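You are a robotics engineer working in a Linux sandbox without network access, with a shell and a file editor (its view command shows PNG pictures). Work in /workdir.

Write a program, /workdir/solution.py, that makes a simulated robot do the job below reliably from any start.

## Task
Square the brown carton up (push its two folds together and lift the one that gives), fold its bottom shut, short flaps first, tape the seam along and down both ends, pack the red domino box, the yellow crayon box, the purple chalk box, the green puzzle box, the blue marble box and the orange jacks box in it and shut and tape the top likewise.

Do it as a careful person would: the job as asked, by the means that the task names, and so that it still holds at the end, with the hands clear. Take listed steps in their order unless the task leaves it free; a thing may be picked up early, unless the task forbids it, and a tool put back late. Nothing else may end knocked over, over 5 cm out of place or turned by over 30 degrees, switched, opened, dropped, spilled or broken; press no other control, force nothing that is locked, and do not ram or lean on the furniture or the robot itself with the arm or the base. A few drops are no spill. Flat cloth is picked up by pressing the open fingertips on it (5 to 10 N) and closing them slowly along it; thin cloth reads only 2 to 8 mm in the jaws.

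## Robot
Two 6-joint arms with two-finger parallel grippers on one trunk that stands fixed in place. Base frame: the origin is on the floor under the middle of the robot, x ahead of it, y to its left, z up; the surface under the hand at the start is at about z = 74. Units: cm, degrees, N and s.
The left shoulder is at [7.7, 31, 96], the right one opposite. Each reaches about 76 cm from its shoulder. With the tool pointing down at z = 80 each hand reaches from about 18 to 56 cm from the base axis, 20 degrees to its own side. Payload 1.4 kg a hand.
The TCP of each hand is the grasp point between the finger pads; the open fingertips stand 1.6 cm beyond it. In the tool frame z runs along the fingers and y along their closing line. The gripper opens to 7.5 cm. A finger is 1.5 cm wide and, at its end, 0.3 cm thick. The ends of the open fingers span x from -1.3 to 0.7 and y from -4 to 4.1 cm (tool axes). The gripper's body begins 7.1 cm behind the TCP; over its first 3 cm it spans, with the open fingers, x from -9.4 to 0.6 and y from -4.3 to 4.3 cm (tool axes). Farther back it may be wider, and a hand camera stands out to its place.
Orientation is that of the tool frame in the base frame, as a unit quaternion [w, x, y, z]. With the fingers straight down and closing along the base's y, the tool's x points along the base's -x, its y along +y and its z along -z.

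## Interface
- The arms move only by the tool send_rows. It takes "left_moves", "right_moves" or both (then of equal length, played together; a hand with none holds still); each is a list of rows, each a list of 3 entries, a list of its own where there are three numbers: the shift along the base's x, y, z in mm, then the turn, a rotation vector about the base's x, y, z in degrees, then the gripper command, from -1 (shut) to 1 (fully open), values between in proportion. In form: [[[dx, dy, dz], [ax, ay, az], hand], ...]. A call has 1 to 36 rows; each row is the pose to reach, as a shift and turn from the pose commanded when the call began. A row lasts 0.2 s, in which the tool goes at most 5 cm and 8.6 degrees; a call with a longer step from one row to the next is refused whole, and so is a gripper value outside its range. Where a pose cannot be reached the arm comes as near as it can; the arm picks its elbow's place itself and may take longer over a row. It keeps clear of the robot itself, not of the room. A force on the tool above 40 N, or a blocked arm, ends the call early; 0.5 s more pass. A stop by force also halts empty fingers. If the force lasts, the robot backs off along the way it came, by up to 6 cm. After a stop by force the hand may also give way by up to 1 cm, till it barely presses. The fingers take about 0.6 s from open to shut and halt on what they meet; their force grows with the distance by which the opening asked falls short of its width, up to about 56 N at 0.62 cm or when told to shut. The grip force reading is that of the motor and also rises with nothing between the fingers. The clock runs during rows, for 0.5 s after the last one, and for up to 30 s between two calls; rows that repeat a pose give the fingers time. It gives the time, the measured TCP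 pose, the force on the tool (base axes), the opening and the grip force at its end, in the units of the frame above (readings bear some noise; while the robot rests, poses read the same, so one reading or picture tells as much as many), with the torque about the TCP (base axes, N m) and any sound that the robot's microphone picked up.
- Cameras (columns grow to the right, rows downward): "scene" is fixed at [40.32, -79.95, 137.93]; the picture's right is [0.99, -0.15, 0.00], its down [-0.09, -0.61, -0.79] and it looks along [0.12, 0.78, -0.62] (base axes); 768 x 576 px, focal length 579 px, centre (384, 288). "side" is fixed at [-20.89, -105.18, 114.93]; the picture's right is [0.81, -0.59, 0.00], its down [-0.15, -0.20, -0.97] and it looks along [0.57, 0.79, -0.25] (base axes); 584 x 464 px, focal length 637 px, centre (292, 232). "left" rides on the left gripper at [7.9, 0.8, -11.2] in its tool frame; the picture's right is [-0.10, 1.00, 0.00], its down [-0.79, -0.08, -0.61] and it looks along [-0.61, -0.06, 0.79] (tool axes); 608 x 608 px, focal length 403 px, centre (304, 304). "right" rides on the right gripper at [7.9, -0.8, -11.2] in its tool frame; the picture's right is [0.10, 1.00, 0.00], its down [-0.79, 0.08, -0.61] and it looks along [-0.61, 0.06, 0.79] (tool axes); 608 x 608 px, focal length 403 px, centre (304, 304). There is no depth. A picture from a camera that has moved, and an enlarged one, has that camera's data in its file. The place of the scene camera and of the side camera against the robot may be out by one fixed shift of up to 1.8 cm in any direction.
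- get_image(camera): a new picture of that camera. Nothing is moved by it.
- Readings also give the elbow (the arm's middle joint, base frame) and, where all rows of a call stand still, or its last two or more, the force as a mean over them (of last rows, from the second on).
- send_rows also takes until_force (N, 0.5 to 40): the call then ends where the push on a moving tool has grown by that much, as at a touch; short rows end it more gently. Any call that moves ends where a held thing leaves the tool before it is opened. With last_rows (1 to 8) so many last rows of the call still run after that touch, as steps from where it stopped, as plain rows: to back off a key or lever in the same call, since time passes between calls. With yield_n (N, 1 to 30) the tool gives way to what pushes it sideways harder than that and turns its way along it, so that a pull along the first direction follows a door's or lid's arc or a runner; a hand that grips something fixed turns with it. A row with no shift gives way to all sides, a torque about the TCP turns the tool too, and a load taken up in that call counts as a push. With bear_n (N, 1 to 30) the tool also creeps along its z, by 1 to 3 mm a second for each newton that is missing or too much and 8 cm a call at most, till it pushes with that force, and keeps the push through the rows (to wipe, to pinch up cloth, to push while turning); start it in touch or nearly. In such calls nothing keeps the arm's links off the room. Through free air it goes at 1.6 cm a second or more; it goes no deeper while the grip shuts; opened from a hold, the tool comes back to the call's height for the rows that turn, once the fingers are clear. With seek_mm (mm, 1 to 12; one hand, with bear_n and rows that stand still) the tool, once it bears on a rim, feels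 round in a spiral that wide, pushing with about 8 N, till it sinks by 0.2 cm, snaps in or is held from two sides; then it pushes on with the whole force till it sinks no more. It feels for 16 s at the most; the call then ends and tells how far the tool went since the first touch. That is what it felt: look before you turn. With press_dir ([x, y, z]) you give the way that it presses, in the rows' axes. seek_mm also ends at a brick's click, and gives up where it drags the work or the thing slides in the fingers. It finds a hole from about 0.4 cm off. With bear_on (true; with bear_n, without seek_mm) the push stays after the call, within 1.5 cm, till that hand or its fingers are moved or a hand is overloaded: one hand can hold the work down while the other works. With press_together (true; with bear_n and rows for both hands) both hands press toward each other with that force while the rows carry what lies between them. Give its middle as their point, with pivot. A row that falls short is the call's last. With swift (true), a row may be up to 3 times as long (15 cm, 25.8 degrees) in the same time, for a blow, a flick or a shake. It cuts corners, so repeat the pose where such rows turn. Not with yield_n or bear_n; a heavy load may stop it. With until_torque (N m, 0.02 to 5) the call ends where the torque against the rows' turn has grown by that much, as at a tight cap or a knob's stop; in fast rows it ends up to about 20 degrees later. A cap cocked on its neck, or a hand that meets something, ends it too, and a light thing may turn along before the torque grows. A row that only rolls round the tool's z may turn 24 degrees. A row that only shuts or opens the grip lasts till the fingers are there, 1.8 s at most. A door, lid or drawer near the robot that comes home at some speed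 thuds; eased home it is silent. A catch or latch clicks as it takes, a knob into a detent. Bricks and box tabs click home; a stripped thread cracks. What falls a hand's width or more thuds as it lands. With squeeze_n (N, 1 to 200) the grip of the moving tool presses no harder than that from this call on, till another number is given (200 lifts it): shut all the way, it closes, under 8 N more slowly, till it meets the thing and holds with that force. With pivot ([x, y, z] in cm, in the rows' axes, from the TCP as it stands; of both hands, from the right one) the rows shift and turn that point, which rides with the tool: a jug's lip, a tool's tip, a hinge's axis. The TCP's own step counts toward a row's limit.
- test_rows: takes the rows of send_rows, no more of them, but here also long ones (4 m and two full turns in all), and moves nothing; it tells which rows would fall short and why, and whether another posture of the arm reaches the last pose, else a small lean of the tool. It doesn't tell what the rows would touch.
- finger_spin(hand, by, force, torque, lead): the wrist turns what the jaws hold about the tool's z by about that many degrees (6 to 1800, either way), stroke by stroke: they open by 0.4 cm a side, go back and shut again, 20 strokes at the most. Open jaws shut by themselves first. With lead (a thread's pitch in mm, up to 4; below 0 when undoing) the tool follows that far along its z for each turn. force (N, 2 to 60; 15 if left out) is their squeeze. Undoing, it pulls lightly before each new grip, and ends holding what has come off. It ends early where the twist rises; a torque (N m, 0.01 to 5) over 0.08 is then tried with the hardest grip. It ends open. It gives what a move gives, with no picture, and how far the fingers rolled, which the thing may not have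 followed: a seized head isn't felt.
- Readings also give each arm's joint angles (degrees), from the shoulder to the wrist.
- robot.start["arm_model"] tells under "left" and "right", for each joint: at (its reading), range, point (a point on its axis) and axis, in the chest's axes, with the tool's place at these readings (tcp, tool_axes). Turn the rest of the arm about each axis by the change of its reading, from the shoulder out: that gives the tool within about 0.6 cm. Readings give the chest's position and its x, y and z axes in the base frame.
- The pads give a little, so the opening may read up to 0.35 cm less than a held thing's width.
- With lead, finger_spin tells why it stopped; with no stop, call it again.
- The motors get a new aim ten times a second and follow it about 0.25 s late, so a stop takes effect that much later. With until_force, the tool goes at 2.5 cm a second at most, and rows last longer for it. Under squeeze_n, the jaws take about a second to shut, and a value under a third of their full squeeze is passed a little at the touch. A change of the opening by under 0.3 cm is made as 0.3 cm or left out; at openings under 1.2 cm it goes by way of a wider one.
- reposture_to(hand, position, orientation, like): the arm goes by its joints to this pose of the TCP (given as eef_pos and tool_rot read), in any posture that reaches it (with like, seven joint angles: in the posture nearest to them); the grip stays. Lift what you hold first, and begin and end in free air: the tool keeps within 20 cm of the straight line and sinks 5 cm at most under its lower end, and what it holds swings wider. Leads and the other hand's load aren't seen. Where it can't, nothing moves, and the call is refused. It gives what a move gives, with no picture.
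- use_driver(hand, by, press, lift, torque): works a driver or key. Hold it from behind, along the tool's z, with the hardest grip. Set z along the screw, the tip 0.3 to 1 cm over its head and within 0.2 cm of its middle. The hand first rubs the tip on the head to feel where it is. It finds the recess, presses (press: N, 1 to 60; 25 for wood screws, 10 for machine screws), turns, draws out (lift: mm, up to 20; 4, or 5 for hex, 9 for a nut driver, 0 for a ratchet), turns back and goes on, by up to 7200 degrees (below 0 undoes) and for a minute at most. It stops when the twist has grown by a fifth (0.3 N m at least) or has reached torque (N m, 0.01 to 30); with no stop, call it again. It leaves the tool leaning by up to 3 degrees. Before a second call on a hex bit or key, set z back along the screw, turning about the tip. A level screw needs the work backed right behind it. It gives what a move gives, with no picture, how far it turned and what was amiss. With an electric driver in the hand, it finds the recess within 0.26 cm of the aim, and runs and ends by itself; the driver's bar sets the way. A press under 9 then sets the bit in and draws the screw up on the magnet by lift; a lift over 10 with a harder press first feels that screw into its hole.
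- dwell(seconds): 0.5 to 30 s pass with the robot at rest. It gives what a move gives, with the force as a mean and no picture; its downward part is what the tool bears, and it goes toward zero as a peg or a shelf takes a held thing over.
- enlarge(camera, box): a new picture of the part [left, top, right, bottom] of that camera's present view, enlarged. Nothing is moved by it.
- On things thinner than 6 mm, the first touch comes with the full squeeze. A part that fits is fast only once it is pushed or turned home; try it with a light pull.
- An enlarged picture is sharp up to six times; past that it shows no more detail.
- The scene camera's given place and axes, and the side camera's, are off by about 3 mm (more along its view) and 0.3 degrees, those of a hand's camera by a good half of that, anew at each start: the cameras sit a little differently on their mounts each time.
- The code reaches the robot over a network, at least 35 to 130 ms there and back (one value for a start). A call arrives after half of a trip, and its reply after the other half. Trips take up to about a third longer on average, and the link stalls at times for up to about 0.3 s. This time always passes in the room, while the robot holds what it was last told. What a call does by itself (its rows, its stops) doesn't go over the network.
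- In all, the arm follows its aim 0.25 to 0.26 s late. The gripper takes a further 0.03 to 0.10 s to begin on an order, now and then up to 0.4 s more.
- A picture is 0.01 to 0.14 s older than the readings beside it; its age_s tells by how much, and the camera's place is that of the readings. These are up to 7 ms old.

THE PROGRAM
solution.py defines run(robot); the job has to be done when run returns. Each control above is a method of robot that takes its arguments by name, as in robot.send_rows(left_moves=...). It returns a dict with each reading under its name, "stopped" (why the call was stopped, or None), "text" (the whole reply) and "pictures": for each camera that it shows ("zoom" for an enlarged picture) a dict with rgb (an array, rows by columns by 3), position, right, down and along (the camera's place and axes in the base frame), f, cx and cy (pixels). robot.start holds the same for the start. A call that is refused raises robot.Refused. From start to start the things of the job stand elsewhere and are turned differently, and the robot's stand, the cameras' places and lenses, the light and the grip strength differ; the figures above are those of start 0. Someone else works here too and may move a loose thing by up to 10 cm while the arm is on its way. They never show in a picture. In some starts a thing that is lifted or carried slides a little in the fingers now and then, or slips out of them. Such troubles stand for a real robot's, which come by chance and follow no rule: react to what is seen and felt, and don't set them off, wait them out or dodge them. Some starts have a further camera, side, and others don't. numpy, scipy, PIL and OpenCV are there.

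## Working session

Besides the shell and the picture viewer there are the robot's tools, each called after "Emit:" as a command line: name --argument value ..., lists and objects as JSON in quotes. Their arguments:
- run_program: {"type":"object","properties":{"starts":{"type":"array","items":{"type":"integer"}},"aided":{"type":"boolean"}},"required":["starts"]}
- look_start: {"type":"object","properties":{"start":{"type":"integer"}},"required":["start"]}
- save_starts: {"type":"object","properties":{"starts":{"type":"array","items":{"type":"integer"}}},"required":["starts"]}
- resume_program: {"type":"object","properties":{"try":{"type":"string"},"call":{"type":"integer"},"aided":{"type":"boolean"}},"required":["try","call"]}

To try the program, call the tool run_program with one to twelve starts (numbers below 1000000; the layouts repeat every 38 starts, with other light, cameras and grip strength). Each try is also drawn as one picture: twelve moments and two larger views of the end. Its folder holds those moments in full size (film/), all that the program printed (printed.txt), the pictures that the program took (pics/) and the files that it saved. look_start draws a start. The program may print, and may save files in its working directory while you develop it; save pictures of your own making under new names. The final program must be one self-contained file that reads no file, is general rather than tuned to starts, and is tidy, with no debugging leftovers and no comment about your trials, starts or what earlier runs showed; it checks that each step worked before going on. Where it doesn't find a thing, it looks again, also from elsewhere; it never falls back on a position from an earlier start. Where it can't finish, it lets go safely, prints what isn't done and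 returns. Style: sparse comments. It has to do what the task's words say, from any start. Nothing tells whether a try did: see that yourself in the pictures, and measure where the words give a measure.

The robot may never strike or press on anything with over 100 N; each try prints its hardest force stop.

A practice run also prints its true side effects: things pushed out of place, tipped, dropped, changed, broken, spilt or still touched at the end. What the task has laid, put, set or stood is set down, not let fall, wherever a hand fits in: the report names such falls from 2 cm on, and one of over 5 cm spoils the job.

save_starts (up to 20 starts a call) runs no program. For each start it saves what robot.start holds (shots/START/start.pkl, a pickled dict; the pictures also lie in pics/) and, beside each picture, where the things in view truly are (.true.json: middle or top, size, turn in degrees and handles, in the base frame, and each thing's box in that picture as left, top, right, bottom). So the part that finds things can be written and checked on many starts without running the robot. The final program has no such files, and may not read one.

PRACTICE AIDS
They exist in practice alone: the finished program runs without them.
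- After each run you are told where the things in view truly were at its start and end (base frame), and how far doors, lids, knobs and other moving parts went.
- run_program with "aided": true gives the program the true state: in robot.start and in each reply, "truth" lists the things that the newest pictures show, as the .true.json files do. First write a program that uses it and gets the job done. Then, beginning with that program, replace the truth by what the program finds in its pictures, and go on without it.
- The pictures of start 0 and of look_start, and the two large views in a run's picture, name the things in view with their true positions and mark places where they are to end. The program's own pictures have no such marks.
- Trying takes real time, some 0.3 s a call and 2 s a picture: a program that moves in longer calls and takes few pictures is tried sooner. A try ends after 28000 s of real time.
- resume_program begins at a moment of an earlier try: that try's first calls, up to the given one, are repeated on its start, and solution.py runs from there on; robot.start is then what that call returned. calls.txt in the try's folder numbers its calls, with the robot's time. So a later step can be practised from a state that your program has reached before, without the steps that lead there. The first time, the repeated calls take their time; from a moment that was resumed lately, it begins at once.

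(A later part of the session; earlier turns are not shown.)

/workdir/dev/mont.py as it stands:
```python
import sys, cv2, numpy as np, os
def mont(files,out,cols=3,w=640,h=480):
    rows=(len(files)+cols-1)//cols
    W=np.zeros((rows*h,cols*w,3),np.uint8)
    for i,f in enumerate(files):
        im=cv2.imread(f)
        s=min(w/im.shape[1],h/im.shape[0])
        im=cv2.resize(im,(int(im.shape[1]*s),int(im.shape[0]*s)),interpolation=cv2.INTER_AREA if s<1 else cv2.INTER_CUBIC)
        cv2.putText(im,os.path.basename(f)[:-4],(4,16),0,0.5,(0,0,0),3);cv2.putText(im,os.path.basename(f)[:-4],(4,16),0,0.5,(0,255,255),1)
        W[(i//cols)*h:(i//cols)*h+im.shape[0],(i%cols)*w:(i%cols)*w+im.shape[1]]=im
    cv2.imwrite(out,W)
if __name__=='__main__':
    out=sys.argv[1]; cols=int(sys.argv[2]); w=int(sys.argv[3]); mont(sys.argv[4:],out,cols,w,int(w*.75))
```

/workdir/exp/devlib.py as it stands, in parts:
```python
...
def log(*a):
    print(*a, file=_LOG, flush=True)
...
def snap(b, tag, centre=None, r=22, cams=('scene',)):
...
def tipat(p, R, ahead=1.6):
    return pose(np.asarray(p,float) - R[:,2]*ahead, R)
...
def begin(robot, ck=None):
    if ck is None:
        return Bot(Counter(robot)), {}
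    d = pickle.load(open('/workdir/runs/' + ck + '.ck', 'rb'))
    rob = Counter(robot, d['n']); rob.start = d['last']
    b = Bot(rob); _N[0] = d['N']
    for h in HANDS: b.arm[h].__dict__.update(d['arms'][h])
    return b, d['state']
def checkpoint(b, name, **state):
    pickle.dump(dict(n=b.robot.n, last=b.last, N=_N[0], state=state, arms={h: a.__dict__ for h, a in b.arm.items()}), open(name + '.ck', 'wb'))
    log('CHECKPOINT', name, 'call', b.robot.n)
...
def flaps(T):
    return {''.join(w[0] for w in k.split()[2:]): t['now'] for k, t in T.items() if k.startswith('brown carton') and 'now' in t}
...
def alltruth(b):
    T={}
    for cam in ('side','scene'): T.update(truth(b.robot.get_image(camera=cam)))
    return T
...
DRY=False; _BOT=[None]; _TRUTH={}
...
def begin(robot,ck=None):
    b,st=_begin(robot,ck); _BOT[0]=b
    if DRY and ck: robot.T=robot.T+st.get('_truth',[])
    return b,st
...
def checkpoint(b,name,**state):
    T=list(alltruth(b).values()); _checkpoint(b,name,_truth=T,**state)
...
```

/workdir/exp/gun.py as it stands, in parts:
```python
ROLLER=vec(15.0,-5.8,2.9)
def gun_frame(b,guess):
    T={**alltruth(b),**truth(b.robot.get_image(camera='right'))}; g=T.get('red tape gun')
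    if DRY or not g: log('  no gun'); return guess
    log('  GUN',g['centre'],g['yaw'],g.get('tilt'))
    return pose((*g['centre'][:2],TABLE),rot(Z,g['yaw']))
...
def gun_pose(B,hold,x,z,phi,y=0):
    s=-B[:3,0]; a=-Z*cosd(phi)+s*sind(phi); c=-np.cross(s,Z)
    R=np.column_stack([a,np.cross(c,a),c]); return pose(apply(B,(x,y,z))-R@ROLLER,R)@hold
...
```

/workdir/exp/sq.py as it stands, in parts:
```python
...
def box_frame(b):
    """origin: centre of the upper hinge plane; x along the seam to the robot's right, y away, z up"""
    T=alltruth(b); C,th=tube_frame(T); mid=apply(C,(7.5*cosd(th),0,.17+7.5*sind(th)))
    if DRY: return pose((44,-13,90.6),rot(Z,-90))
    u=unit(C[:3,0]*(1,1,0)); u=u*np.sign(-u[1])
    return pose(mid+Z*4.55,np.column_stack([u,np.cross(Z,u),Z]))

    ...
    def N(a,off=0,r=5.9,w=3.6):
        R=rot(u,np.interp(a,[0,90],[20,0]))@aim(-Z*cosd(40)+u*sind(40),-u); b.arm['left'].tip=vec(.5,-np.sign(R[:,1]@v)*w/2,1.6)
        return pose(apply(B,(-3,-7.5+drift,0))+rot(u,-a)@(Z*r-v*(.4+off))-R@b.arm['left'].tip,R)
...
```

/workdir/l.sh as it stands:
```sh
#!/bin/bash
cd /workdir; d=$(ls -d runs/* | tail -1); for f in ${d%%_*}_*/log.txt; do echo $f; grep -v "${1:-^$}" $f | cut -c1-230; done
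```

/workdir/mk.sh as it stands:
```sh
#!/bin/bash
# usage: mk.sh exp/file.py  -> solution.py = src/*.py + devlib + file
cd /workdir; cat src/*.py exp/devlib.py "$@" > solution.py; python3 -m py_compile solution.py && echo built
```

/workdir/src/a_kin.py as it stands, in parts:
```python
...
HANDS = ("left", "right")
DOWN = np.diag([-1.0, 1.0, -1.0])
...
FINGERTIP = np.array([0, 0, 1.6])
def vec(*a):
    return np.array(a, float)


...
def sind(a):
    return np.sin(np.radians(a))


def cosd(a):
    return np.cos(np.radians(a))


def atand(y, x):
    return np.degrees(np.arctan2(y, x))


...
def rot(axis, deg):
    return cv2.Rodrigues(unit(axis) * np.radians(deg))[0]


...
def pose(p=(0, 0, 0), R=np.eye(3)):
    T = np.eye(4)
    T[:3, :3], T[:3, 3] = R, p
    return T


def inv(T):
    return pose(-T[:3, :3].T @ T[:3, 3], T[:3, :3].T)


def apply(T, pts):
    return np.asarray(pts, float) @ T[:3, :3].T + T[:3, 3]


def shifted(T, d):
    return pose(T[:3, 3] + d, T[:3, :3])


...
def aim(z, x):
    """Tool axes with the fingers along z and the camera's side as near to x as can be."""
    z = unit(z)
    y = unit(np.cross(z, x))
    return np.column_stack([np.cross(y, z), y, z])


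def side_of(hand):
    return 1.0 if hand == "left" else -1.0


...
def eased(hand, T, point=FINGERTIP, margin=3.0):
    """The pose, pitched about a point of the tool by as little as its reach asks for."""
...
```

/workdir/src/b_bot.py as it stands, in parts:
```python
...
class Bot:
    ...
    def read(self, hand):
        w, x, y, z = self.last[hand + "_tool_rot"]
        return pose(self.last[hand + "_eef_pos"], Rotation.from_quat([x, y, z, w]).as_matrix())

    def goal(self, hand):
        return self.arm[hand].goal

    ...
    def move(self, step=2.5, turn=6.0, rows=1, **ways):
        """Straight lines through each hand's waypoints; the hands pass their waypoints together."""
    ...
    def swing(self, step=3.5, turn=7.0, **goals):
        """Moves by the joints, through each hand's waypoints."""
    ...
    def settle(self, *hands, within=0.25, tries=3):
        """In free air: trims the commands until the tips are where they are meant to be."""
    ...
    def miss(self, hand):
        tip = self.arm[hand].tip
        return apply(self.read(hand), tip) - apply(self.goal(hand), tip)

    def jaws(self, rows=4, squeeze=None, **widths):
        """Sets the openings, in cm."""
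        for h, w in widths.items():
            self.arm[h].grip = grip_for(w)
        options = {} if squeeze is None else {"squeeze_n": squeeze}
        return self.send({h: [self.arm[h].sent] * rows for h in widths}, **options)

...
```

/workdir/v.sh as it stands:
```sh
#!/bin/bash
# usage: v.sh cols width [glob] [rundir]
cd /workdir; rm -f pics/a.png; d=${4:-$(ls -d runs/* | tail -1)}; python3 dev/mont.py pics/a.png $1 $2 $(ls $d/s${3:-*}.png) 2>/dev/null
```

```bash
cd /workdir; ls runs/042_start8 runs/043_start8; cat runs/042_start8/log.txt | cut -c1-220; cat runs/043_start8/log.txt | cut -c1-220; cat runs/043_start8/printed.txt | tail -20; cat exp/e20.py; cat dev/dry.py
```

```text
runs/042_start8:
calls.txt
film
film.png
gun.ck
log.txt
pics
printed.txt
s006_near_side.pkl
s006_near_side.png
s007_on_side.pkl
s007_on_side.png
s008_up_side.pkl
s008_up_side.png
s009_top_side.pkl
s009_top_side.png
solution.py
top.ck

runs/043_start8:
calls.txt
film
film.png
log.txt
pics
printed.txt
s006_abort_side.pkl
s006_abort_side.png
solution.py
  no gun
  GUN [41.7, -63.2, 76.9] -117.0 0
  GUN [41.7, -63.2, 76.9] -116.0 0
[230.0] near roller [17.2  0.1 -4.3] phi 11 true-read [-0.09 -0.31 -1.  ] F[-2.  0. -5.] [35.8, -13.4, 86.1] yaw -89.0 tilt 90 wall 91.1 bbf=90.3 fbf=87.1 ftf=-3.9 lbf=90.0 rbf=90.0 [] 
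CHECKPOINT gun call 250
  TRUE near [35.8, -13.4, 86.1] yaw -89.0 tilt 90 wall 91.1 bbf=90.3 fbf=87.1 ftf=-3.9 lbf=90.0 rbf=90.0
[232.4] on roller [11.3 -0.3 -4.6] phi 14 true-read [ 0.22 -0.31 -1.05] F[ 3. -7. -3.] [35.8, -13.4, 86.1] yaw -89.0 tilt 90 wall 91.1 bbf=90.3 fbf=87.1 ftf=-3.9 lbf=90.0 rbf=90.0 [] 
  TRUE on [35.8, -13.4, 86.1] yaw -89.0 tilt 90 wall 91.1 bbf=90.3 fbf=87.1 ftf=-3.9 lbf=90.0 rbf=90.0
[234.3] up roller [11.2 -0.5 -2.8] phi 14 true-read [ 0.26 -0.29 -1.03] F[-0. -6. -8.] [35.8, -13.4, 86.1] yaw -89.0 tilt 90 wall 91.1 bbf=90.3 fbf=87.1 ftf=-3.9 lbf=90.0 rbf=90.0 [] ['heard: rip']
[236.2] up roller [11.2 -0.4 -0.4] phi 14 true-read [ 0.29 -0.29 -1.06] F[ 0. -7. -9.] [35.8, -13.4, 86.1] yaw -89.0 tilt 90 wall 91.1 bbf=90.3 fbf=87.1 ftf=-3.9 lbf=90.0 rbf=90.0 [] ['heard: rip']
  TRUE up [35.8, -13.4, 86.1] yaw -89.0 tilt 90 wall 91.1 bbf=90.3 fbf=87.1 ftf=-3.9 lbf=90.0 rbf=90.0
[239.0] edge roller [11.8 -6.  -4.3] phi 6 true-read [ 0.33 -0.53 -1.03] F[-1. -0. -8.] [35.8, -13.4, 86.1] yaw -89.0 tilt 90 wall 91.1 bbf=90.3 fbf=87.1 ftf=-3.9 lbf=90.0 rbf=90.0 [] ['heard: snap']
[240.9] top roller [11.3 -6.2 -4.7] phi 3 true-read [ 0.26 -0.47 -0.97] F[ 3. -4. -2.] [35.8, -13.4, 86.1] yaw -89.0 tilt 90 wall 91.1 bbf=90.3 fbf=87.1 ftf=-3.9 lbf=90.0 rbf=90.0 [] 
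[242.7] top roller [11.1 -6.5 -5.9] phi -2 true-read [ 0.44 -0.58 -0.85] F[-4. -6. -5.] [35.8, -13.4, 86.1] yaw -89.0 tilt 90 wall 91.1 bbf=90.3 fbf=87.1 ftf=-3.9 lbf=90.0 rbf=90.0 [] 
  TRUE top [35.8, -13.4, 86.1] yaw -89.0 tilt 90 wall 91.1 bbf=90.3 fbf=87.1 ftf=-3.9 lbf=90.0 rbf=90.0
CHECKPOINT top call 276
on [11.3 -0.1 -3.6] phi 14 F[ 3. -5. -2.] ([35.8, -13.4, 86.1], -89.0, 90) 87.1 90.3
up [11.1  1.8 -0.1] phi 12 F[ 0. -5. -8.] 
up [10.5  2.1  1.1] phi 13 F[ 0. -4. -8.]  heard: rip
up [8.1 1.  1.9] phi 17 F[ 1. -1. -7.] 
edge [ 4.7 -1.6  1.7] phi 13 F[ 0. -0. -6.] ([35.8, -13.4, 86.1], -89.0, 90) 87.3 90.3
press [ 4.4 -2.3  1. ] phi 12 F[-0. -3.  4.] ([35.8, -13.4, 86.1], -89.0, 90) 90.3 90.3
  !! STOP stopped in row 9 (right hand): the arm was blocked; the commanded pose is now the measured one
ABORT Abort('stop') [('main', 629), ('move', 275), ('_checked', 478), ('_checked', 454)]
  TRUE abort [35.9, -13.4, 86.1] yaw -89.0 tilt 90 wall 91.1 bbf=90.3 fbf=90.3 lbf=90.0 rbf=90.0
def main(robot):
    b,_=begin(robot,'029_start8/short'); B=box_frame(b); u,v=B[:3,0],B[:3,1]
    def F(a,r=5.6,h='right'):
        s=side_of(h); ln=np.interp(a,[90,135,170],[10,0,-25])
        return eased(h,tipat(apply(B,(s*(r*sind(a)+.4*cosd(a)*-1-11),0,r*cosd(a)+.4*sind(a)-.35)),aim(-Z*cosd(ln)+s*u*sind(ln),-s*u)))
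    G=lambda z,x=-7: eased('left',tipat(apply(B,(x,-7.5,z)),aim(-Z+u*.8,-u)))
    b.move(left=shifted(b.goal('left'),Z*4),right=shifted(b.goal('right'),u*3+Z*5)); b.jaws(left=5); b.move(left=G(10,-11)); b.settle('left'); b.move(left=G(4)); b.jaws(left=0,squeeze=20,rows=6)
    b.move(right=shifted(F(60),Z*2)); b.settle('right')
    def ang(): return flaps(alltruth(b)).get('rbf')
    for top,hold in ((125,5),(125,15),(125,30),(140,3),(155,3),(170,3)):
        b.move(right=[F(a) for a in list(range(75,top,15))+[top]],step=1.5); a0=ang(); m=b.miss('right').round(1); b.robot.dwell(seconds=hold); a1=ang()
        if top>150: snap(b,'in',B[:3,3],r=22,cams=('scene',))
        b.move(right=[F(a) for a in range(top,59,-20)]+[F(55)],step=2); a2=ang(); b.robot.dwell(seconds=10)
        log(top,hold,a0,a1,'->',a2,ang(),m,b.miss('left').round(1))
"""Dry run: the mock robot follows its commands exactly; truth stays as stored. usage: dry.py [start]"""
import sys, os, pickle, runpy, numpy as np, glob, json
from scipy.spatial.transform import Rotation as Ro
os.makedirs('/tmp/dry',exist_ok=True); os.chdir('/tmp/dry'); open('log.txt','w').close()
G=runpy.run_path('/workdir/solution.py'); G=G['run'].__globals__
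s=int(sys.argv[1]) if len(sys.argv)>1 else 0
class Mock:
    class Refused(Exception): pass
    def __init__(self):
        self.start=pickle.load(open(f'/workdir/shots/{s}/start.pkl','rb')); T={}
        for f in glob.glob(f'/workdir/shots/{s}/pics/*.true.json'):
            d=json.load(open(f)); d=d if isinstance(d,list) else d.get('things',d)
            for t in d: T.setdefault(t['name'],t)
        self.start['truth']=self.T=list(T.values()); self.pics=self.start['pictures']; self.dry=True
    def rep(self):
        b=G['_BOT'][0]; r=dict(b.last); r['stopped']=None; r['truth']=self.T
        for h in G['HANDS']:
            T=b.goal(h); x,y,z,w=Ro.from_matrix(T[:3,:3]).as_quat(); r[h+'_eef_pos']=list(T[:3,3]); r[h+'_tool_rot']=[w,x,y,z]
        return r
    def send_rows(self,**k): return self.rep()
    def dwell(self,**k): return self.rep()
    def get_image(self,camera): return {**self.rep(),'pictures':{camera:self.pics.get(camera,self.pics['scene'])}}
    def enlarge(self,camera,box): return {**self.rep(),'pictures':{'zoom':self.pics['scene']}}
G['DRY']=True
LEAD={}; _c=G['Arm'].command
def cmd(self,T,push):
    import traceback
    U=_c(self,T,push); q=G['ik'](self.name,U)[0]; d=q-G['ik'](self.name,T)[0]; f=[f for f in traceback.extract_stack() if f.filename.endswith('solution.py') and f.name not in('play','move','press','_checked','<listcomp>','settle')][-1]
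    k=(f.name,f.lineno,self.name)
    if k not in LEAD or np.abs(d).max()>LEAD[k][0]: LEAD[k]=(np.abs(d).max(),d.round(0).tolist(),np.round(G['gap'](T,U),1).tolist(),q.round(0).tolist())
    return U
G['Arm'].command=cmd
G['run'](Mock())
print(''.join(l[:200] for l in open('log.txt') if '!!' in l or 'ABORT' in l or l.startswith('#')) or 'dry ok')
if len(sys.argv)>2:
    for k,v in sorted(LEAD.items(),key=lambda t:-t[1][0])[:int(sys.argv[2])]: print(k,np.round(v[0],1),v[1:])
```

```bash
cd /workdir; python3 dev/mont.py pics/a.png 2 700 runs/042_start8/s008_up_side.png runs/042_start8/s009_top_side.png runs/043_start8/s006_abort_side.png runs/042_start8/s006_near_side.png
```

```text
(no output)
```

View /workdir/pics/a.png

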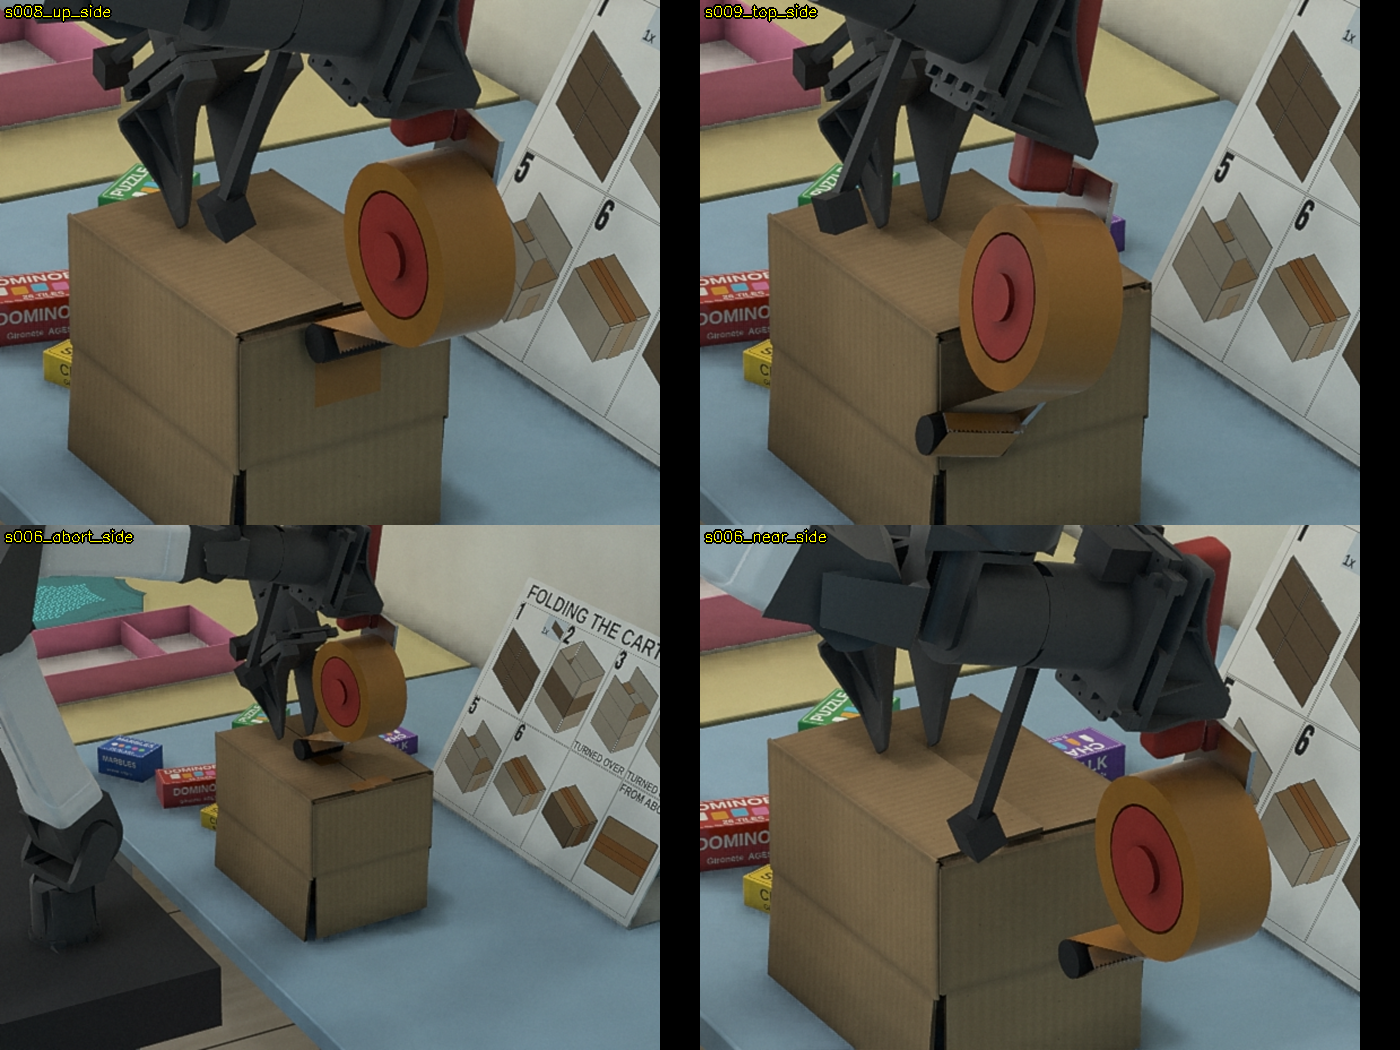

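```bash
cd /workdir; python3 -c "
import cv2
a=cv2.imread('runs/043_start8/s006_abort_side.png'); print(a.shape)
h,w=a.shape[:2]
c=a[int(h*.3):int(h*.62),int(w*.36):int(w*.7)]
c=cv2.resize(c,None,fx=4.5,fy=4.5,interpolation=cv2.INTER_CUBIC)
cv2.imwrite('pics/a.png',cv2.convertScaleAbs(c,alpha=1.7))
"; ls runs/043_start8/film; cat runs/043_start8/calls.txt | tail -15
```

```text
(464, 584, 3)
00_177s.png
01_188s.png
02_201s.png
03_201s.png
04_212s.png
05_227s.png
06_230s.png
07_232s.png
08_237s.png
09_237s.png
10_239s.png
11_242s.png
251 232.1 s send_rows
252 232.3 s get_image
253 232.5 s get_image
254 233.9 s send_rows
255 235.1 s send_rows
256 236.1 s send_rows
257 237.3 s send_rows
258 237.4 s get_image
259 237.5 s get_image
260 238.9 s send_rows
261 239.0 s get_image
262 239.1 s get_image
263 242.1 s send_rows
264 242.2 s get_image
265 242.3 s enlarge
```

View /workdir/pics/a.png

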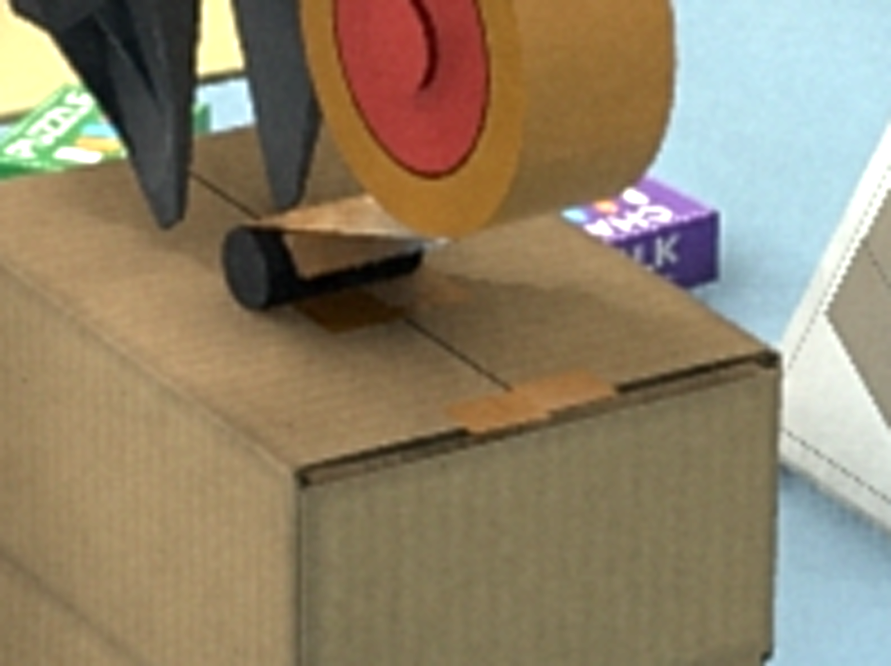

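```bash
cd /workdir; cat > exp/e22.py <<'EOF'
def heard(b): return ' '.join(l[7:] for l in b.last['text'].split('\n') if l.startswith('heard'))
def main(robot):
    b,st=begin(robot,'042_start8/gun'); B,hold=st['B'],st['hold']; u,v=B[:3,0],B[:3,1]
    S=dict(y=0.0)
    def at(): return apply(inv(B)@b.read('right')@inv(hold),ROLLER)
    def go(x,z,phi,fx=0,fz=0,tag='',full=False,step=.6,rows=2,fix=.6):
        b.move(right=gun_pose(B,hold,x,z,phi,S['y']),push={'right':fx*u+fz*Z},step=step,turn=4,rows=rows); r=at(); S['y']-=fix*r[1]
        T=alltruth(b) if full else {}; c=T.get('brown carton'); f=flaps(T)
        if tag: log(f"{tag} to {x:.1f},{z:.1f} f {fx:.1f},{fz:.1f} -> {r.round(1)} y {S['y']:.1f}",heard(b),c and (c['centre'],c['yaw'],c['tilt']) or '',*[v for k,v in f.items() if k in('fbf','bbf')])
        return r
    V=lambda t,x=0,cams=('side',): snap(b,t,apply(B,(x,0,0)),r=14,cams=cams)
    go(17,4,12,step=2,fix=0); go(8.5,4,12,step=2,fix=0); b.settle('right'); z=3.4
    for k in range(12):
        r=go(8.5,z,12,fix=0,tag='touch' if z<2.5 else ''); 
        if r[2]-z>.6 or (DRY and k>4): break
        z-=.4
    z0=r[2]
    go(8.5,4,12,step=1.5,fix=0,tag='lift'); go(15,4,12,step=2,fix=0); go(15,-6,12,step=2,fix=0); b.settle('right')
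    r=go(12,-6,12,-1,tag='on'); r=go(r[0],-6,12,-2,tag='on'); z=-6
    for f in (2,2.5,3,3.5,4,5):
        z+=.8; r=go(r[0],z,12,-f,tag='up')
    x0=r[0]; V('wall',9); rho=1.2
    for th,f in ((0,5),(25,4.5),(50,4),(70,4),(90,5)):
        r=go(x0-rho+rho*cosd(th),z0-rho+rho*sind(th),12,-f*cosd(th),-f*sind(th),tag=f'corner{th}')
    for x,f in ((9,3),(8,4),(7,5),(6,6),(5,7),(3.5,8)): r=go(x,r[2],8,0,-f,tag='top')
    V('top',6); z0=r[2]
    T=b.goal('left'); b.move(left=shifted(T,3*Z-1*u),push={'left':0*Z},step=.6); go(3.5,z0,8,0,-8,tag='left off',full=True)
    b.move(left=shifted(T,9*Z-28*u+vec(-6,0,0))); V('off',3)
    checkpoint(b,'top',B=B,hold=hold,x0=x0,z0=z0,y=S['y'])
    for x,phi in ((1,0),(-2,-10),(-5,-20),(-8,-30),(-10,-38)): r=go(x,r[2],phi,0,-7,tag='run',full=x%4==0)
    V('run',0,('side','scene')); checkpoint(b,'end',B=B,hold=hold,x0=x0,z0=r[2],y=S['y'])
EOF
./mk.sh exp/sq.py exp/gun.py exp/e22.py; python3 dev/dry.py 8 3
```

```text
built
dry ok
('main', 644, 'left') 12.2 ([-0.0, 6.0, 3.0, 12.0, 5.0, -1.0], [11.0, 22.1], [41.0, 49.0, 65.0, 58.0, 67.0, -41.0])
('go', 624, 'right') 7.5 ([2.0, -2.0, -1.0, -3.0, -5.0, 7.0], [4.9, 10.1], [-10.0, -24.0, 130.0, -7.0, 69.0, 17.0])
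('main', 645, 'left') 1.5 ([-0.0, -1.0, -0.0, 2.0, -1.0, -1.0], [1.1, 0.8], [35.0, 26.0, 76.0, 51.0, 58.0, -47.0])
```

Emit:
resume_program --try "042_start8" --call 250 --aided true

```text
start 8: the program ran to its end; ended at 298 s after 60 calls; force stops 0; side effects: post gun is still touched; post carton front bottom is still touched; picture: runs/044_start8/film.png
truly, at the start (base frame, cm): brown carton middle [43.2, -19.4, 74.2], turned -92.0 degrees; red domino box middle [41.5, 15.8, 75.7], turned -13.0 degrees; brown carton inside top [39.2, -19.3, 81.8], turned -92.0 degrees; yellow crayon box middle [42.1, 4.5, 75.1], turned 111.0 degrees; purple chalk box middle [69.0, 16.5, 75.3], turned -173.0 degrees; green puzzle box middle [57.2, 28.9, 75.8], turned 40.0 degrees; blue marble box middle [37.2, 27.4, 75.8], turned -57.0 degrees; orange jacks box middle [59.5, 2.6, 75.5], turned -144.0 degrees; brown carton left bottom flap middle [35.3, -15.7, 74.8], turned to 0.0 degrees (shut 90.0, open 0.0); brown carton front bottom flap middle [34.8, -19.1, 74.2], turned to 0.0 degrees (shut 90.0, open 0.0); brown carton left wall middle [43.3, -15.9, 74.8], turned to 2.0 degrees (shut 90.0, open 0.0); brown carton back bottom flap middle [34.3, -34.1, 75.1], turned to 0.0 degrees (shut 90.0, open 0.0); brown carton back wall middle [42.7, -34.4, 75.1], turned to 178.0 degrees (shut 90.0, open 0.0); brown carton left top flap middle [51.3, -16.2, 74.8], turned to 0.0 degrees (shut 90.0, open 0.0); brown carton front top flap middle [51.6, -19.7, 74.2], turned to 0.0 degrees (shut 90.0, open 0.0); brown carton right bottom flap middle [34.6, -37.7, 74.4], turned to -0.0 degrees (shut 90.0, open 0.0)
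truly, at the end (base frame, cm): brown carton middle [35.6, 14.9, 86.1], turned -86.0 degrees; red domino box middle [40.2, 38.7, 75.7], turned 38.0 degrees; purple chalk box middle [69.0, 16.5, 75.3], turned -173.0 degrees; green puzzle box middle [57.2, 28.9, 75.8], turned 40.0 degrees; blue marble box middle [33.1, 40.7, 75.8], turned -52.0 degrees; orange jacks box middle [59.5, 2.6, 75.5], turned -144.0 degrees; brown carton right bottom flap middle [43.8, 8.2, 90.3], turned to 89.7 degrees (shut 90.0, open 0.0); brown carton right wall middle [44.1, 4.4, 86.1], turned to 90.5 degrees (shut 90.0, open 0.0); red tape gun middle [44.1, 0.1, 89.8], turned -91.0 degrees; brown carton front bottom flap middle [39.4, 15.2, 90.9], turned to 87.5 degrees (shut 90.0, open 0.0); brown carton back bottom flap middle [47.1, 15.9, 90.7], turned to 89.7 degrees (shut 90.0, open 0.0); brown carton left bottom flap middle [42.8, 22.9, 90.3], turned to 89.7 degrees (shut 90.0, open 0.0); brown carton right top flap middle [44.1, 4.5, 78.2], turned to 1.4 degrees (shut 90.0, open 0.0); brown carton back wall middle [50.9, 16.2, 86.1], turned to 89.5 degrees (shut 90.0, open 0.0); brown carton left wall middle [42.4, 26.7, 86.1], turned to 90.5 degrees (shut 90.0, open 0.0); brown carton back top flap middle [50.9, 16.2, 77.8], turned to 1.3 degrees (shut 90.0, open 0.0)
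truly, parts that move: brown carton left bottom flap turns from 90 (shut) to 0 (open) degrees: 0 at the start, 0 to 90.1 on the way, 89.7 at the end; brown carton front bottom flap turns from 90 (shut) to 0 (open) degrees: 0 at the start, 0 to 87.5 on the way, 87.5 at the end; brown carton left wall turns from 90 (shut) to 0 (open) degrees: 2 at the start, 2 to 91.1 on the way, 90.5 at the end; brown carton back bottom flap turns from 90 (shut) to 0 (open) degrees: 0 at the start, 0 to 90.3 on the way, 89.7 at the end; brown carton back wall turns from 90 (shut) to 0 (open) degrees: 178 at the start, 88.9 to 178 on the way, 89.5 at the end; brown carton left top flap turns from 90 (shut) to 0 (open) degrees: 0 at the start, 0 to 0 on the way, 0 at the end; brown carton front top flap turns from 90 (shut) to 0 (open) degrees: 0 at the start, -3.9 to 0 on the way, -3.8 at the end; brown carton right bottom flap turns from 90 (shut) to 0 (open) degrees: -0 at the start, -0 to 90 on the way, 89.7 at the end
```

```bash
cd /workdir; ./l.sh TRUE; ./v.sh 3 560
```

```text
runs/044_start8/log.txt
touch to 8.5,2.2 f 0.0,0.0 -> [ 8.2 -0.3  2.4] y 0.0  
touch to 8.5,1.8 f 0.0,0.0 -> [ 8.2 -0.2  2.1] y 0.0  
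touch to 8.5,1.4 f 0.0,0.0 -> [ 8.2 -0.1  1.8] y 0.0  
touch to 8.5,1.0 f 0.0,0.0 -> [8.2 0.1 1.7] y 0.0  
lift to 8.5,4.0 f 0.0,0.0 -> [8.2 0.7 3.9] y 0.0  
on to 12.0,-6.0 f -1.0,0.0 -> [11.5 -0.2 -5.8] y 0.1  
on to 11.5,-6.0 f -2.0,0.0 -> [11.4 -0.  -5.9] y 0.1  
up to 11.4,-5.2 f -2.0,0.0 -> [11.4 -0.1 -5.7] y 0.2  
up to 11.4,-4.4 f -2.5,0.0 -> [11.3 -0.1 -5. ] y 0.2  
up to 11.3,-3.6 f -3.0,0.0 -> [11.3  0.  -4.3] y 0.2  
up to 11.3,-2.8 f -3.5,0.0 -> [11.2  0.  -3.5] y 0.2 rip 
up to 11.2,-2.0 f -4.0,0.0 -> [11.2 -0.  -2.6] y 0.2  
up to 11.2,-1.2 f -5.0,0.0 -> [11.1 -0.1 -2.1] y 0.2  
corner0 to 11.1,0.5 f -5.0,-0.0 -> [10.5  0.5  0.7] y -0.0 rip 
corner25 to 11.0,1.0 f -4.1,-1.9 -> [10.4  0.1  1. ] y -0.1  
corner50 to 10.6,1.4 f -2.6,-3.1 -> [10.6 -0.5  0.5] y 0.2  
corner70 to 10.3,1.6 f -1.4,-3.8 -> [11.2 -1.  -0.9] y 0.9  
corner90 to 9.9,1.7 f -0.0,-5.0 -> [11.3 -1.5 -2.3] y 1.8  
top to 9.0,-2.3 f 0.0,-3.0 -> [11.3 -0.7 -5.7] y 2.2 snap 
top to 8.0,-5.7 f 0.0,-4.0 -> [11.2 -0.9 -9.4] y 2.7  
top to 7.0,-9.4 f 0.0,-5.0 -> [ 11.   -1.8 -14.2] y 3.8  
top to 6.0,-14.2 f 0.0,-6.0 -> [ 10.8   3.1 -16. ] y 2.0  
top to 5.0,-16.0 f 0.0,-7.0 -> [ 10.8   3.6 -16.1] y -0.2  
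top to 3.5,-16.1 f 0.0,-8.0 -> [ 10.8   1.5 -16.1] y -1.1  
left off to 3.5,-16.1 f 0.0,-8.0 -> [  6.1  -0.1 -16. ] y -1.0  ([34.8, -8.5, 86.1], -88.0, 90) 87.2 89.8
CHECKPOINT top call 298
run to 1.0,-16.1 f 0.0,-7.0 -> [  3.7  -0.4 -16.2] y -0.8  
run to -2.0,-16.2 f 0.0,-7.0 -> [  1.4  -0.8 -16.4] y -0.3  
run to -5.0,-16.4 f 0.0,-7.0 -> [ -0.3  -1.1 -16.6] y 0.4  
run to -8.0,-16.6 f 0.0,-7.0 -> [ -4.6  -0.1 -16.6] y 0.4  ([34.9, 9.2, 86.1], -85.0, 90) 89.8 87.2
run to -10.0,-16.6 f 0.0,-7.0 -> [-10.    1.3 -16.4] y -0.4  
CHECKPOINT end call 310
```

View /workdir/pics/a.png

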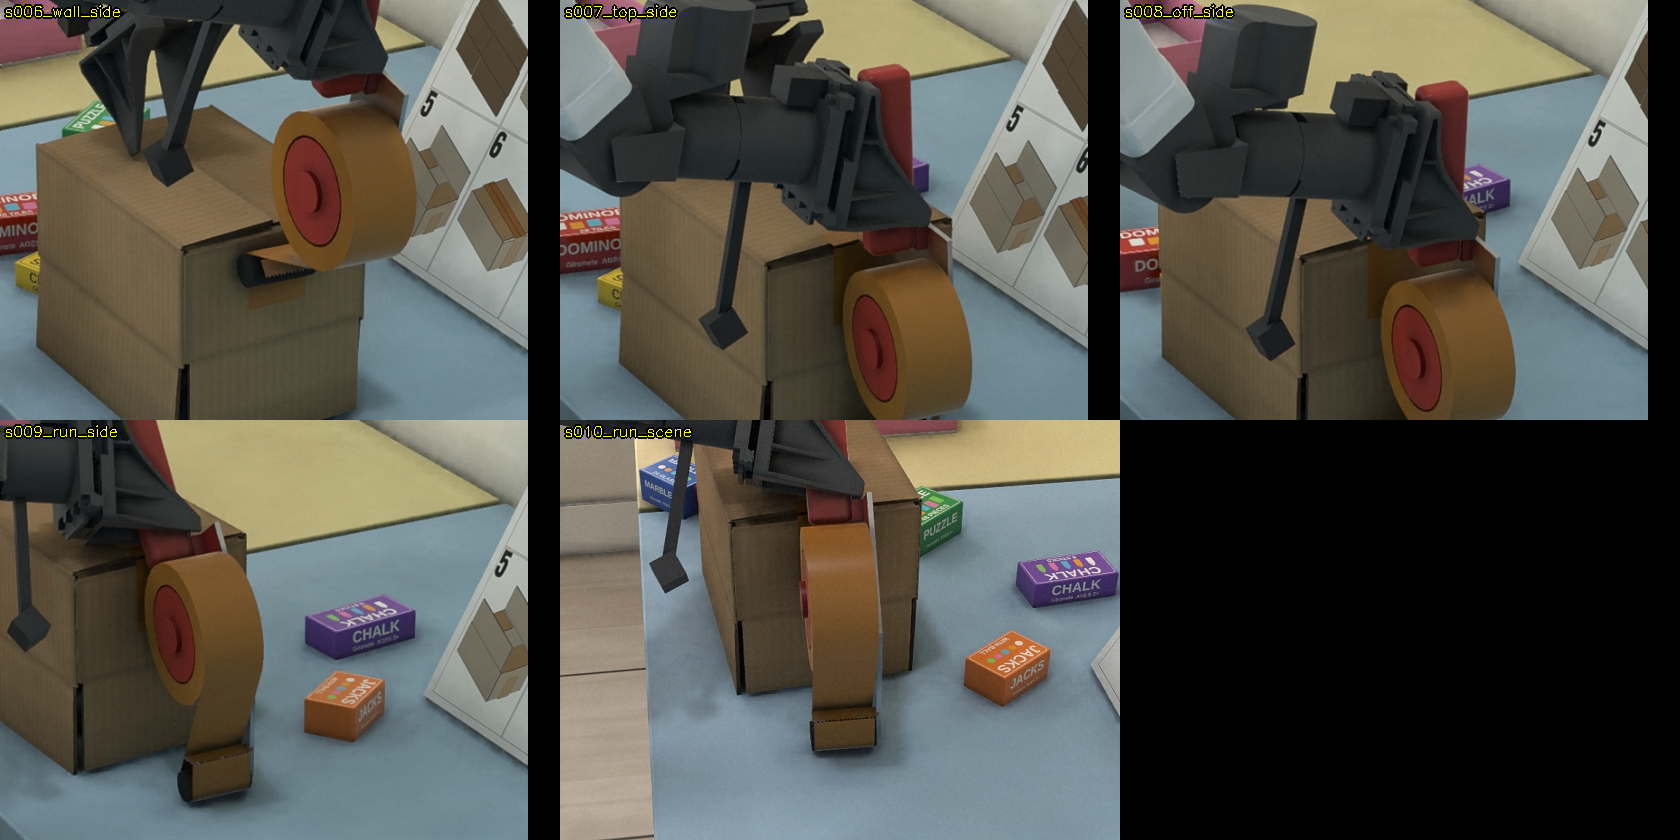

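```bash
cd /workdir; cat >> exp/gun.py <<'EOF'
def heard(b): return ' '.join(l[7:] for l in b.last['text'].split('\n') if l.startswith('heard'))
def strip(b,B,hold,shift=True):
    u,v=B[:3,0],B[:3,1]; S=dict(y=0.0)
    def at(): return apply(inv(B)@b.read('right')@inv(hold),ROLLER)
    def go(x,z,phi=12,fx=0,fz=0,tag='',full=False,step=.6,rows=2,fix=.6):
        b.move(right=gun_pose(B,hold,x,z,phi,S['y']),push={'right':fx*u+fz*Z},step=step,turn=4,rows=rows); r=at(); S['y']=np.clip(S['y']-fix*r[1],-2,2)
        T=alltruth(b) if full else {}; c=T.get('brown carton'); f=flaps(T)
        if tag: log(f"{tag} to {x:.1f},{z:.1f} f {fx:.1f},{fz:.1f} -> {r.round(1)} y {S['y']:.1f}",heard(b),c and (c['centre'],c['yaw'],c['tilt']) or '',*[v for k,v in f.items() if k in('fbf','bbf')])
        return r
    V=lambda t,x=0,cams=('side',): snap(b,t,apply(B,(x,0,0)),r=14,cams=cams)
    go(17,4,step=2,fix=0); go(8.5,4,step=2,fix=0); b.settle('right'); z=3.0
    for k in range(12):
        r=go(8.5,z,fix=0)
        if r[2]-z>.6 or (DRY and k>3): break
        z-=.4
    z0=r[2]
    go(8.5,4,step=1.5,fix=0); go(15,4,step=2,fix=0); go(15,z0-7.5,step=2,fix=0); b.settle('right')
    r=go(12,z0-7.5,12,-1); r=go(r[0],z0-7.5,12,-3,tag='on')
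    for z in (-7.5,-5.5,-3.5,-2): r=go(r[0],z0+z,12,-5,1.,tag='up')
    x0=r[0]
    go(x0-.3,z0-.8,12,-5,0,tag='edge'); go(x0-.8,z0+.2,12,-1,0,tag='over'); r=go(x0-2,z0+.2,12,0,0,tag='over')
    go(x0-2,z0,12,-1.5,-5,tag='press',rows=3); z=z0
    for x in (7.5,5.5,4): r=go(x,z,15,-2,-7,tag='top'); z=np.clip(r[2],z0-1,z0+.5)
    if shift:
        T=b.goal('left'); b.move(left=shifted(T,2*Z),push={'left':0*Z},step=.6); b.move(left=shifted(T,2*Z-5.5*u)); b.move(left=shifted(T,-5.5*u),push={'left':-12*Z},step=.6)
    for x in (2,0,-2): r=go(x,z,25,-2,-7,tag='top',full=x==2); z=np.clip(r[2],z0-1,z0+.5)
    for phi in (40,48,54,60,66):
        go(-2,z,phi,0,-5,tag=f'tilt{phi}')
        if 'snap' in heard(b): break
    go(-2,z+3,phi,0,0,tag='lift',fix=0); go(8,z+9,30,0,0,tag='away',step=2,fix=0); V('strip',4)
def couple(b,B,z,a0,a1,wall,half,off):
    """turn the carton clockwise from a0 to a1 by a fingertip on each of two opposite walls"""
    c=apply(B,(0,0,z)); u=B[:3,0]
    def P(h,a,out=0,up=0):
        s=side_of(h); n=s*rot(Z,wall-a)@-u; t=np.cross(n,Z)*(-1); p=c+n*(half+.5+out)-t*off+Z*up
        return eased(h,tipat(p,aim(-Z*cosd(30)-s*Y*sind(30)+X*.15*(-n[0]),-X)))
    both=lambda *a,**k: {h:P(h,*a,**k) for h in HANDS}
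    b.swing(**{h:P(h,a0,2.5,8) for h in HANDS}); b.move(**both(a0,2.5)); b.settle(*HANDS); b.move(**both(a0),step=1)
    for a in np.linspace(a0,a1,5)[1:]:
        b.move(**{h:[P(h,k) for k in np.linspace(a-(a1-a0)/4,a,4)[1:]] for h in HANDS},step=1); N=box_frame(b); log('  turn',a,N[:3,3],round(atand(N[1,0],N[0,0])),b.miss('left'),b.miss('right'))
    b.move(**both(a1,2.5),step=1); b.move(**both(a1,3,8))
EOF
cat > exp/e23.py <<'EOF'
def main(robot):
    b,st=begin(robot,'042_start8/gun'); B,hold=st['B'],st['hold']; u,v=B[:3,0],B[:3,1]
    strip(b,B,hold); a=b.arm['right']
    T=b.goal('left'); b.move(left=shifted(T,4*Z),push={'left':0*Z},step=1); b.move(left=shifted(T,8*Z-10*u))
    G=pose((41.7,-63.2,74),rot(Z,-117)); b.swing(right=[gun_pose(B,hold,25,6,30),shifted(G@hold,10*Z)]); b.settle('right'); b.move(right=shifted(G@hold,1.5*Z),step=1.5)
    a.weight=0; b.move(right=G@hold,step=.5); b.jaws(right=7.5); a.tip=FINGERTIP; b.move(right=shifted(G@hold,10*Z)); gun_frame(b,G)
    checkpoint(b,'laid',B=B,hold=hold,G0=st['G0'])
    b.jaws(left=0,right=0); b.swing(right=pose((42,-35,100),rot(Y,-20)@DOWN))
    couple(b,B,-3.5,0,100,90,7.85,-7); snap(b,'t1',B[:3,3],r=22,cams=('scene',))
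    couple(b,B,-3.5,100,180,180,11.35,-5); snap(b,'t2',B[:3,3],r=22,cams=('scene',))
    checkpoint(b,'turned',B=B,hold=hold,G0=st['G0'])
EOF
./mk.sh exp/sq.py exp/gun.py exp/e23.py; python3 dev/dry.py 8 2; python3 - <<'EOF'
import numpy as np
exec(open('/workdir/src/a_kin.py').read())
u=-Y
for wall,half,off,aa in ((90,7.85,-7,(0,100)),(180,11.35,-5,(100,180))):
  for a in aa:
    n=rot(Z,wall-a)@-u; t=np.cross(n,Z)*(-1); p=n*half-t*off; print(wall,a,n.round(1),p.round(1),np.cross(p,-n)[2])
EOF
```

```text
built
  !! eased 24 ('couple', 655)
  !! eased 17 ('couple', 655)
  !! eased 14 ('couple', 657)
  !! eased 14 ('couple', 657)
  !! eased 33 ('couple', 655)
  !! eased 26 ('couple', 655)
  !! eased 20 ('couple', 655)
  !! eased 20 ('couple', 657)
  !! eased 18 ('couple', 657)

('strip', 642, 'left') 11.1 ([-0.0, 8.0, 3.0, 11.0, 5.0, -1.0], [11.6, 22.1], [41.0, 51.0, 64.0, 57.0, 67.0, -40.0])
('go', 623, 'right') 8.0 ([2.0, -2.0, -1.0, -4.0, -5.0, 8.0], [5.4, 11.1], [-10.0, -22.0, 139.0, -20.0, 69.0, 17.0])
90 0 [-1.  0.  0.] [-7.9 -7.   0. ] 7.0
90 100 [0.2 1.  0. ] [-5.5  8.9  0. ] 7.0
180 100 [-1.   0.2  0. ] [-12.  -3.   0.] 5.0
180 180 [0. 1. 0.] [-5.  11.4  0. ] 5.0
```

```bash
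cd /workdir; sed -i 's/7.85,-7)/7.85,7)/; s/11.35,-5)/11.35,5)/' exp/e23.py; sed -i 's/+X\*.15\*(-n\[0\])/+X*.1/; s/P(h,a0,2.5,8)/P(h,a0,2.5,6)/; s/both(a1,3,8)/both(a1,3,6)/' exp/gun.py; ./mk.sh exp/sq.py exp/gun.py exp/e23.py; python3 dev/dry.py 8
```

```text
built
dry ok
```

Emit:
resume_program --try "042_start8" --call 250 --aided true

```text
start 8: the program ran to its end; ended at 351 s after 106 calls; force stops 0; side effects: none; picture: runs/045_start8/film.png
truly, at the start (base frame, cm): brown carton middle [43.2, -19.4, 74.2], turned -92.0 degrees; red domino box middle [41.5, 15.8, 75.7], turned -13.0 degrees; brown carton inside top [39.2, -19.3, 81.8], turned -92.0 degrees; yellow crayon box middle [42.1, 4.5, 75.1], turned 111.0 degrees; purple chalk box middle [69.0, 16.5, 75.3], turned -173.0 degrees; green puzzle box middle [57.2, 28.9, 75.8], turned 40.0 degrees; blue marble box middle [37.2, 27.4, 75.8], turned -57.0 degrees; orange jacks box middle [59.5, 2.6, 75.5], turned -144.0 degrees; brown carton left bottom flap middle [35.3, -15.7, 74.8], turned to 0.0 degrees (shut 90.0, open 0.0); brown carton front bottom flap middle [34.8, -19.1, 74.2], turned to 0.0 degrees (shut 90.0, open 0.0); brown carton left wall middle [43.3, -15.9, 74.8], turned to 2.0 degrees (shut 90.0, open 0.0); brown carton back bottom flap middle [34.3, -34.1, 75.1], turned to 0.0 degrees (shut 90.0, open 0.0); brown carton back wall middle [42.7, -34.4, 75.1], turned to 178.0 degrees (shut 90.0, open 0.0); brown carton left top flap middle [51.3, -16.2, 74.8], turned to 0.0 degrees (shut 90.0, open 0.0); brown carton front top flap middle [51.6, -19.7, 74.2], turned to 0.0 degrees (shut 90.0, open 0.0); brown carton right bottom flap middle [34.6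, -37.7, 74.4], turned to -0.0 degrees (shut 90.0, open 0.0)
truly, at the end (base frame, cm): brown carton middle [38.0, -5.1, 86.1], turned -172.0 degrees; red domino box middle [41.5, 15.8, 75.7], turned -13.0 degrees; brown carton inside top [39.1, -12.7, 90.1], turned -172.0 degrees; green puzzle box middle [57.2, 28.9, 75.8], turned 40.0 degrees; blue marble box middle [37.2, 27.4, 75.8], turned -57.0 degrees; orange jacks box middle [59.5, 2.6, 75.5], turned -144.0 degrees; brown carton back wall middle [40.5, -20.2, 86.1], turned to 88.9 degrees (shut 90.0, open 0.0); brown carton back bottom flap middle [40.0, -16.5, 90.7], turned to 90.3 degrees (shut 90.0, open 0.0); brown carton left bottom flap middle [46.5, -11.7, 90.3], turned to 90.0 degrees (shut 90.0, open 0.0); brown carton front bottom flap middle [38.5, -8.9, 90.8], turned to 88.1 degrees (shut 90.0, open 0.0); brown carton left wall middle [50.3, -11.1, 86.1], turned to 91.1 degrees (shut 90.0, open 0.0); brown carton right bottom flap middle [31.9, -13.6, 90.3], turned to 90.0 degrees (shut 90.0, open 0.0); brown carton back top flap middle [40.5, -20.2, 77.8], turned to 1.0 degrees (shut 90.0, open 0.0); brown carton right wall middle [28.2, -14.3, 86.1], turned to 91.1 degrees (shut 90.0, open 0.0); brown carton left top flap middle [50.2, -11.1, 78.1], turned to 1.4 degrees (shut 90.0, open 0.0); brown carton right top flap middle [28.2, -14.3, 78.1], turned to 0.0 degrees (shut 90.0, open 0.0)
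truly, parts that move: brown carton left bottom flap turns from 90 (shut) to 0 (open) degrees: 0 at the start, 0 to 90 on the way, 90 at the end; brown carton front bottom flap turns from 90 (shut) to 0 (open) degrees: 0 at the start, 0 to 88.2 on the way, 88.1 at the end; brown carton left wall turns from 90 (shut) to 0 (open) degrees: 2 at the start, 2 to 91.1 on the way, 91.1 at the end; brown carton back bottom flap turns from 90 (shut) to 0 (open) degrees: 0 at the start, 0 to 90.3 on the way, 90.3 at the end; brown carton back wall turns from 90 (shut) to 0 (open) degrees: 178 at the start, 88.9 to 178 on the way, 88.9 at the end; brown carton left top flap turns from 90 (shut) to 0 (open) degrees: 0 at the start, 0 to 1.4 on the way, 1.4 at the end; brown carton front top flap turns from 90 (shut) to 0 (open) degrees: 0 at the start, -15.4 to 0 on the way, -5.8 at the end; brown carton right bottom flap turns from 90 (shut) to 0 (open) degrees: -0 at the start, -0 to 90 on the way, 90 at the end
```

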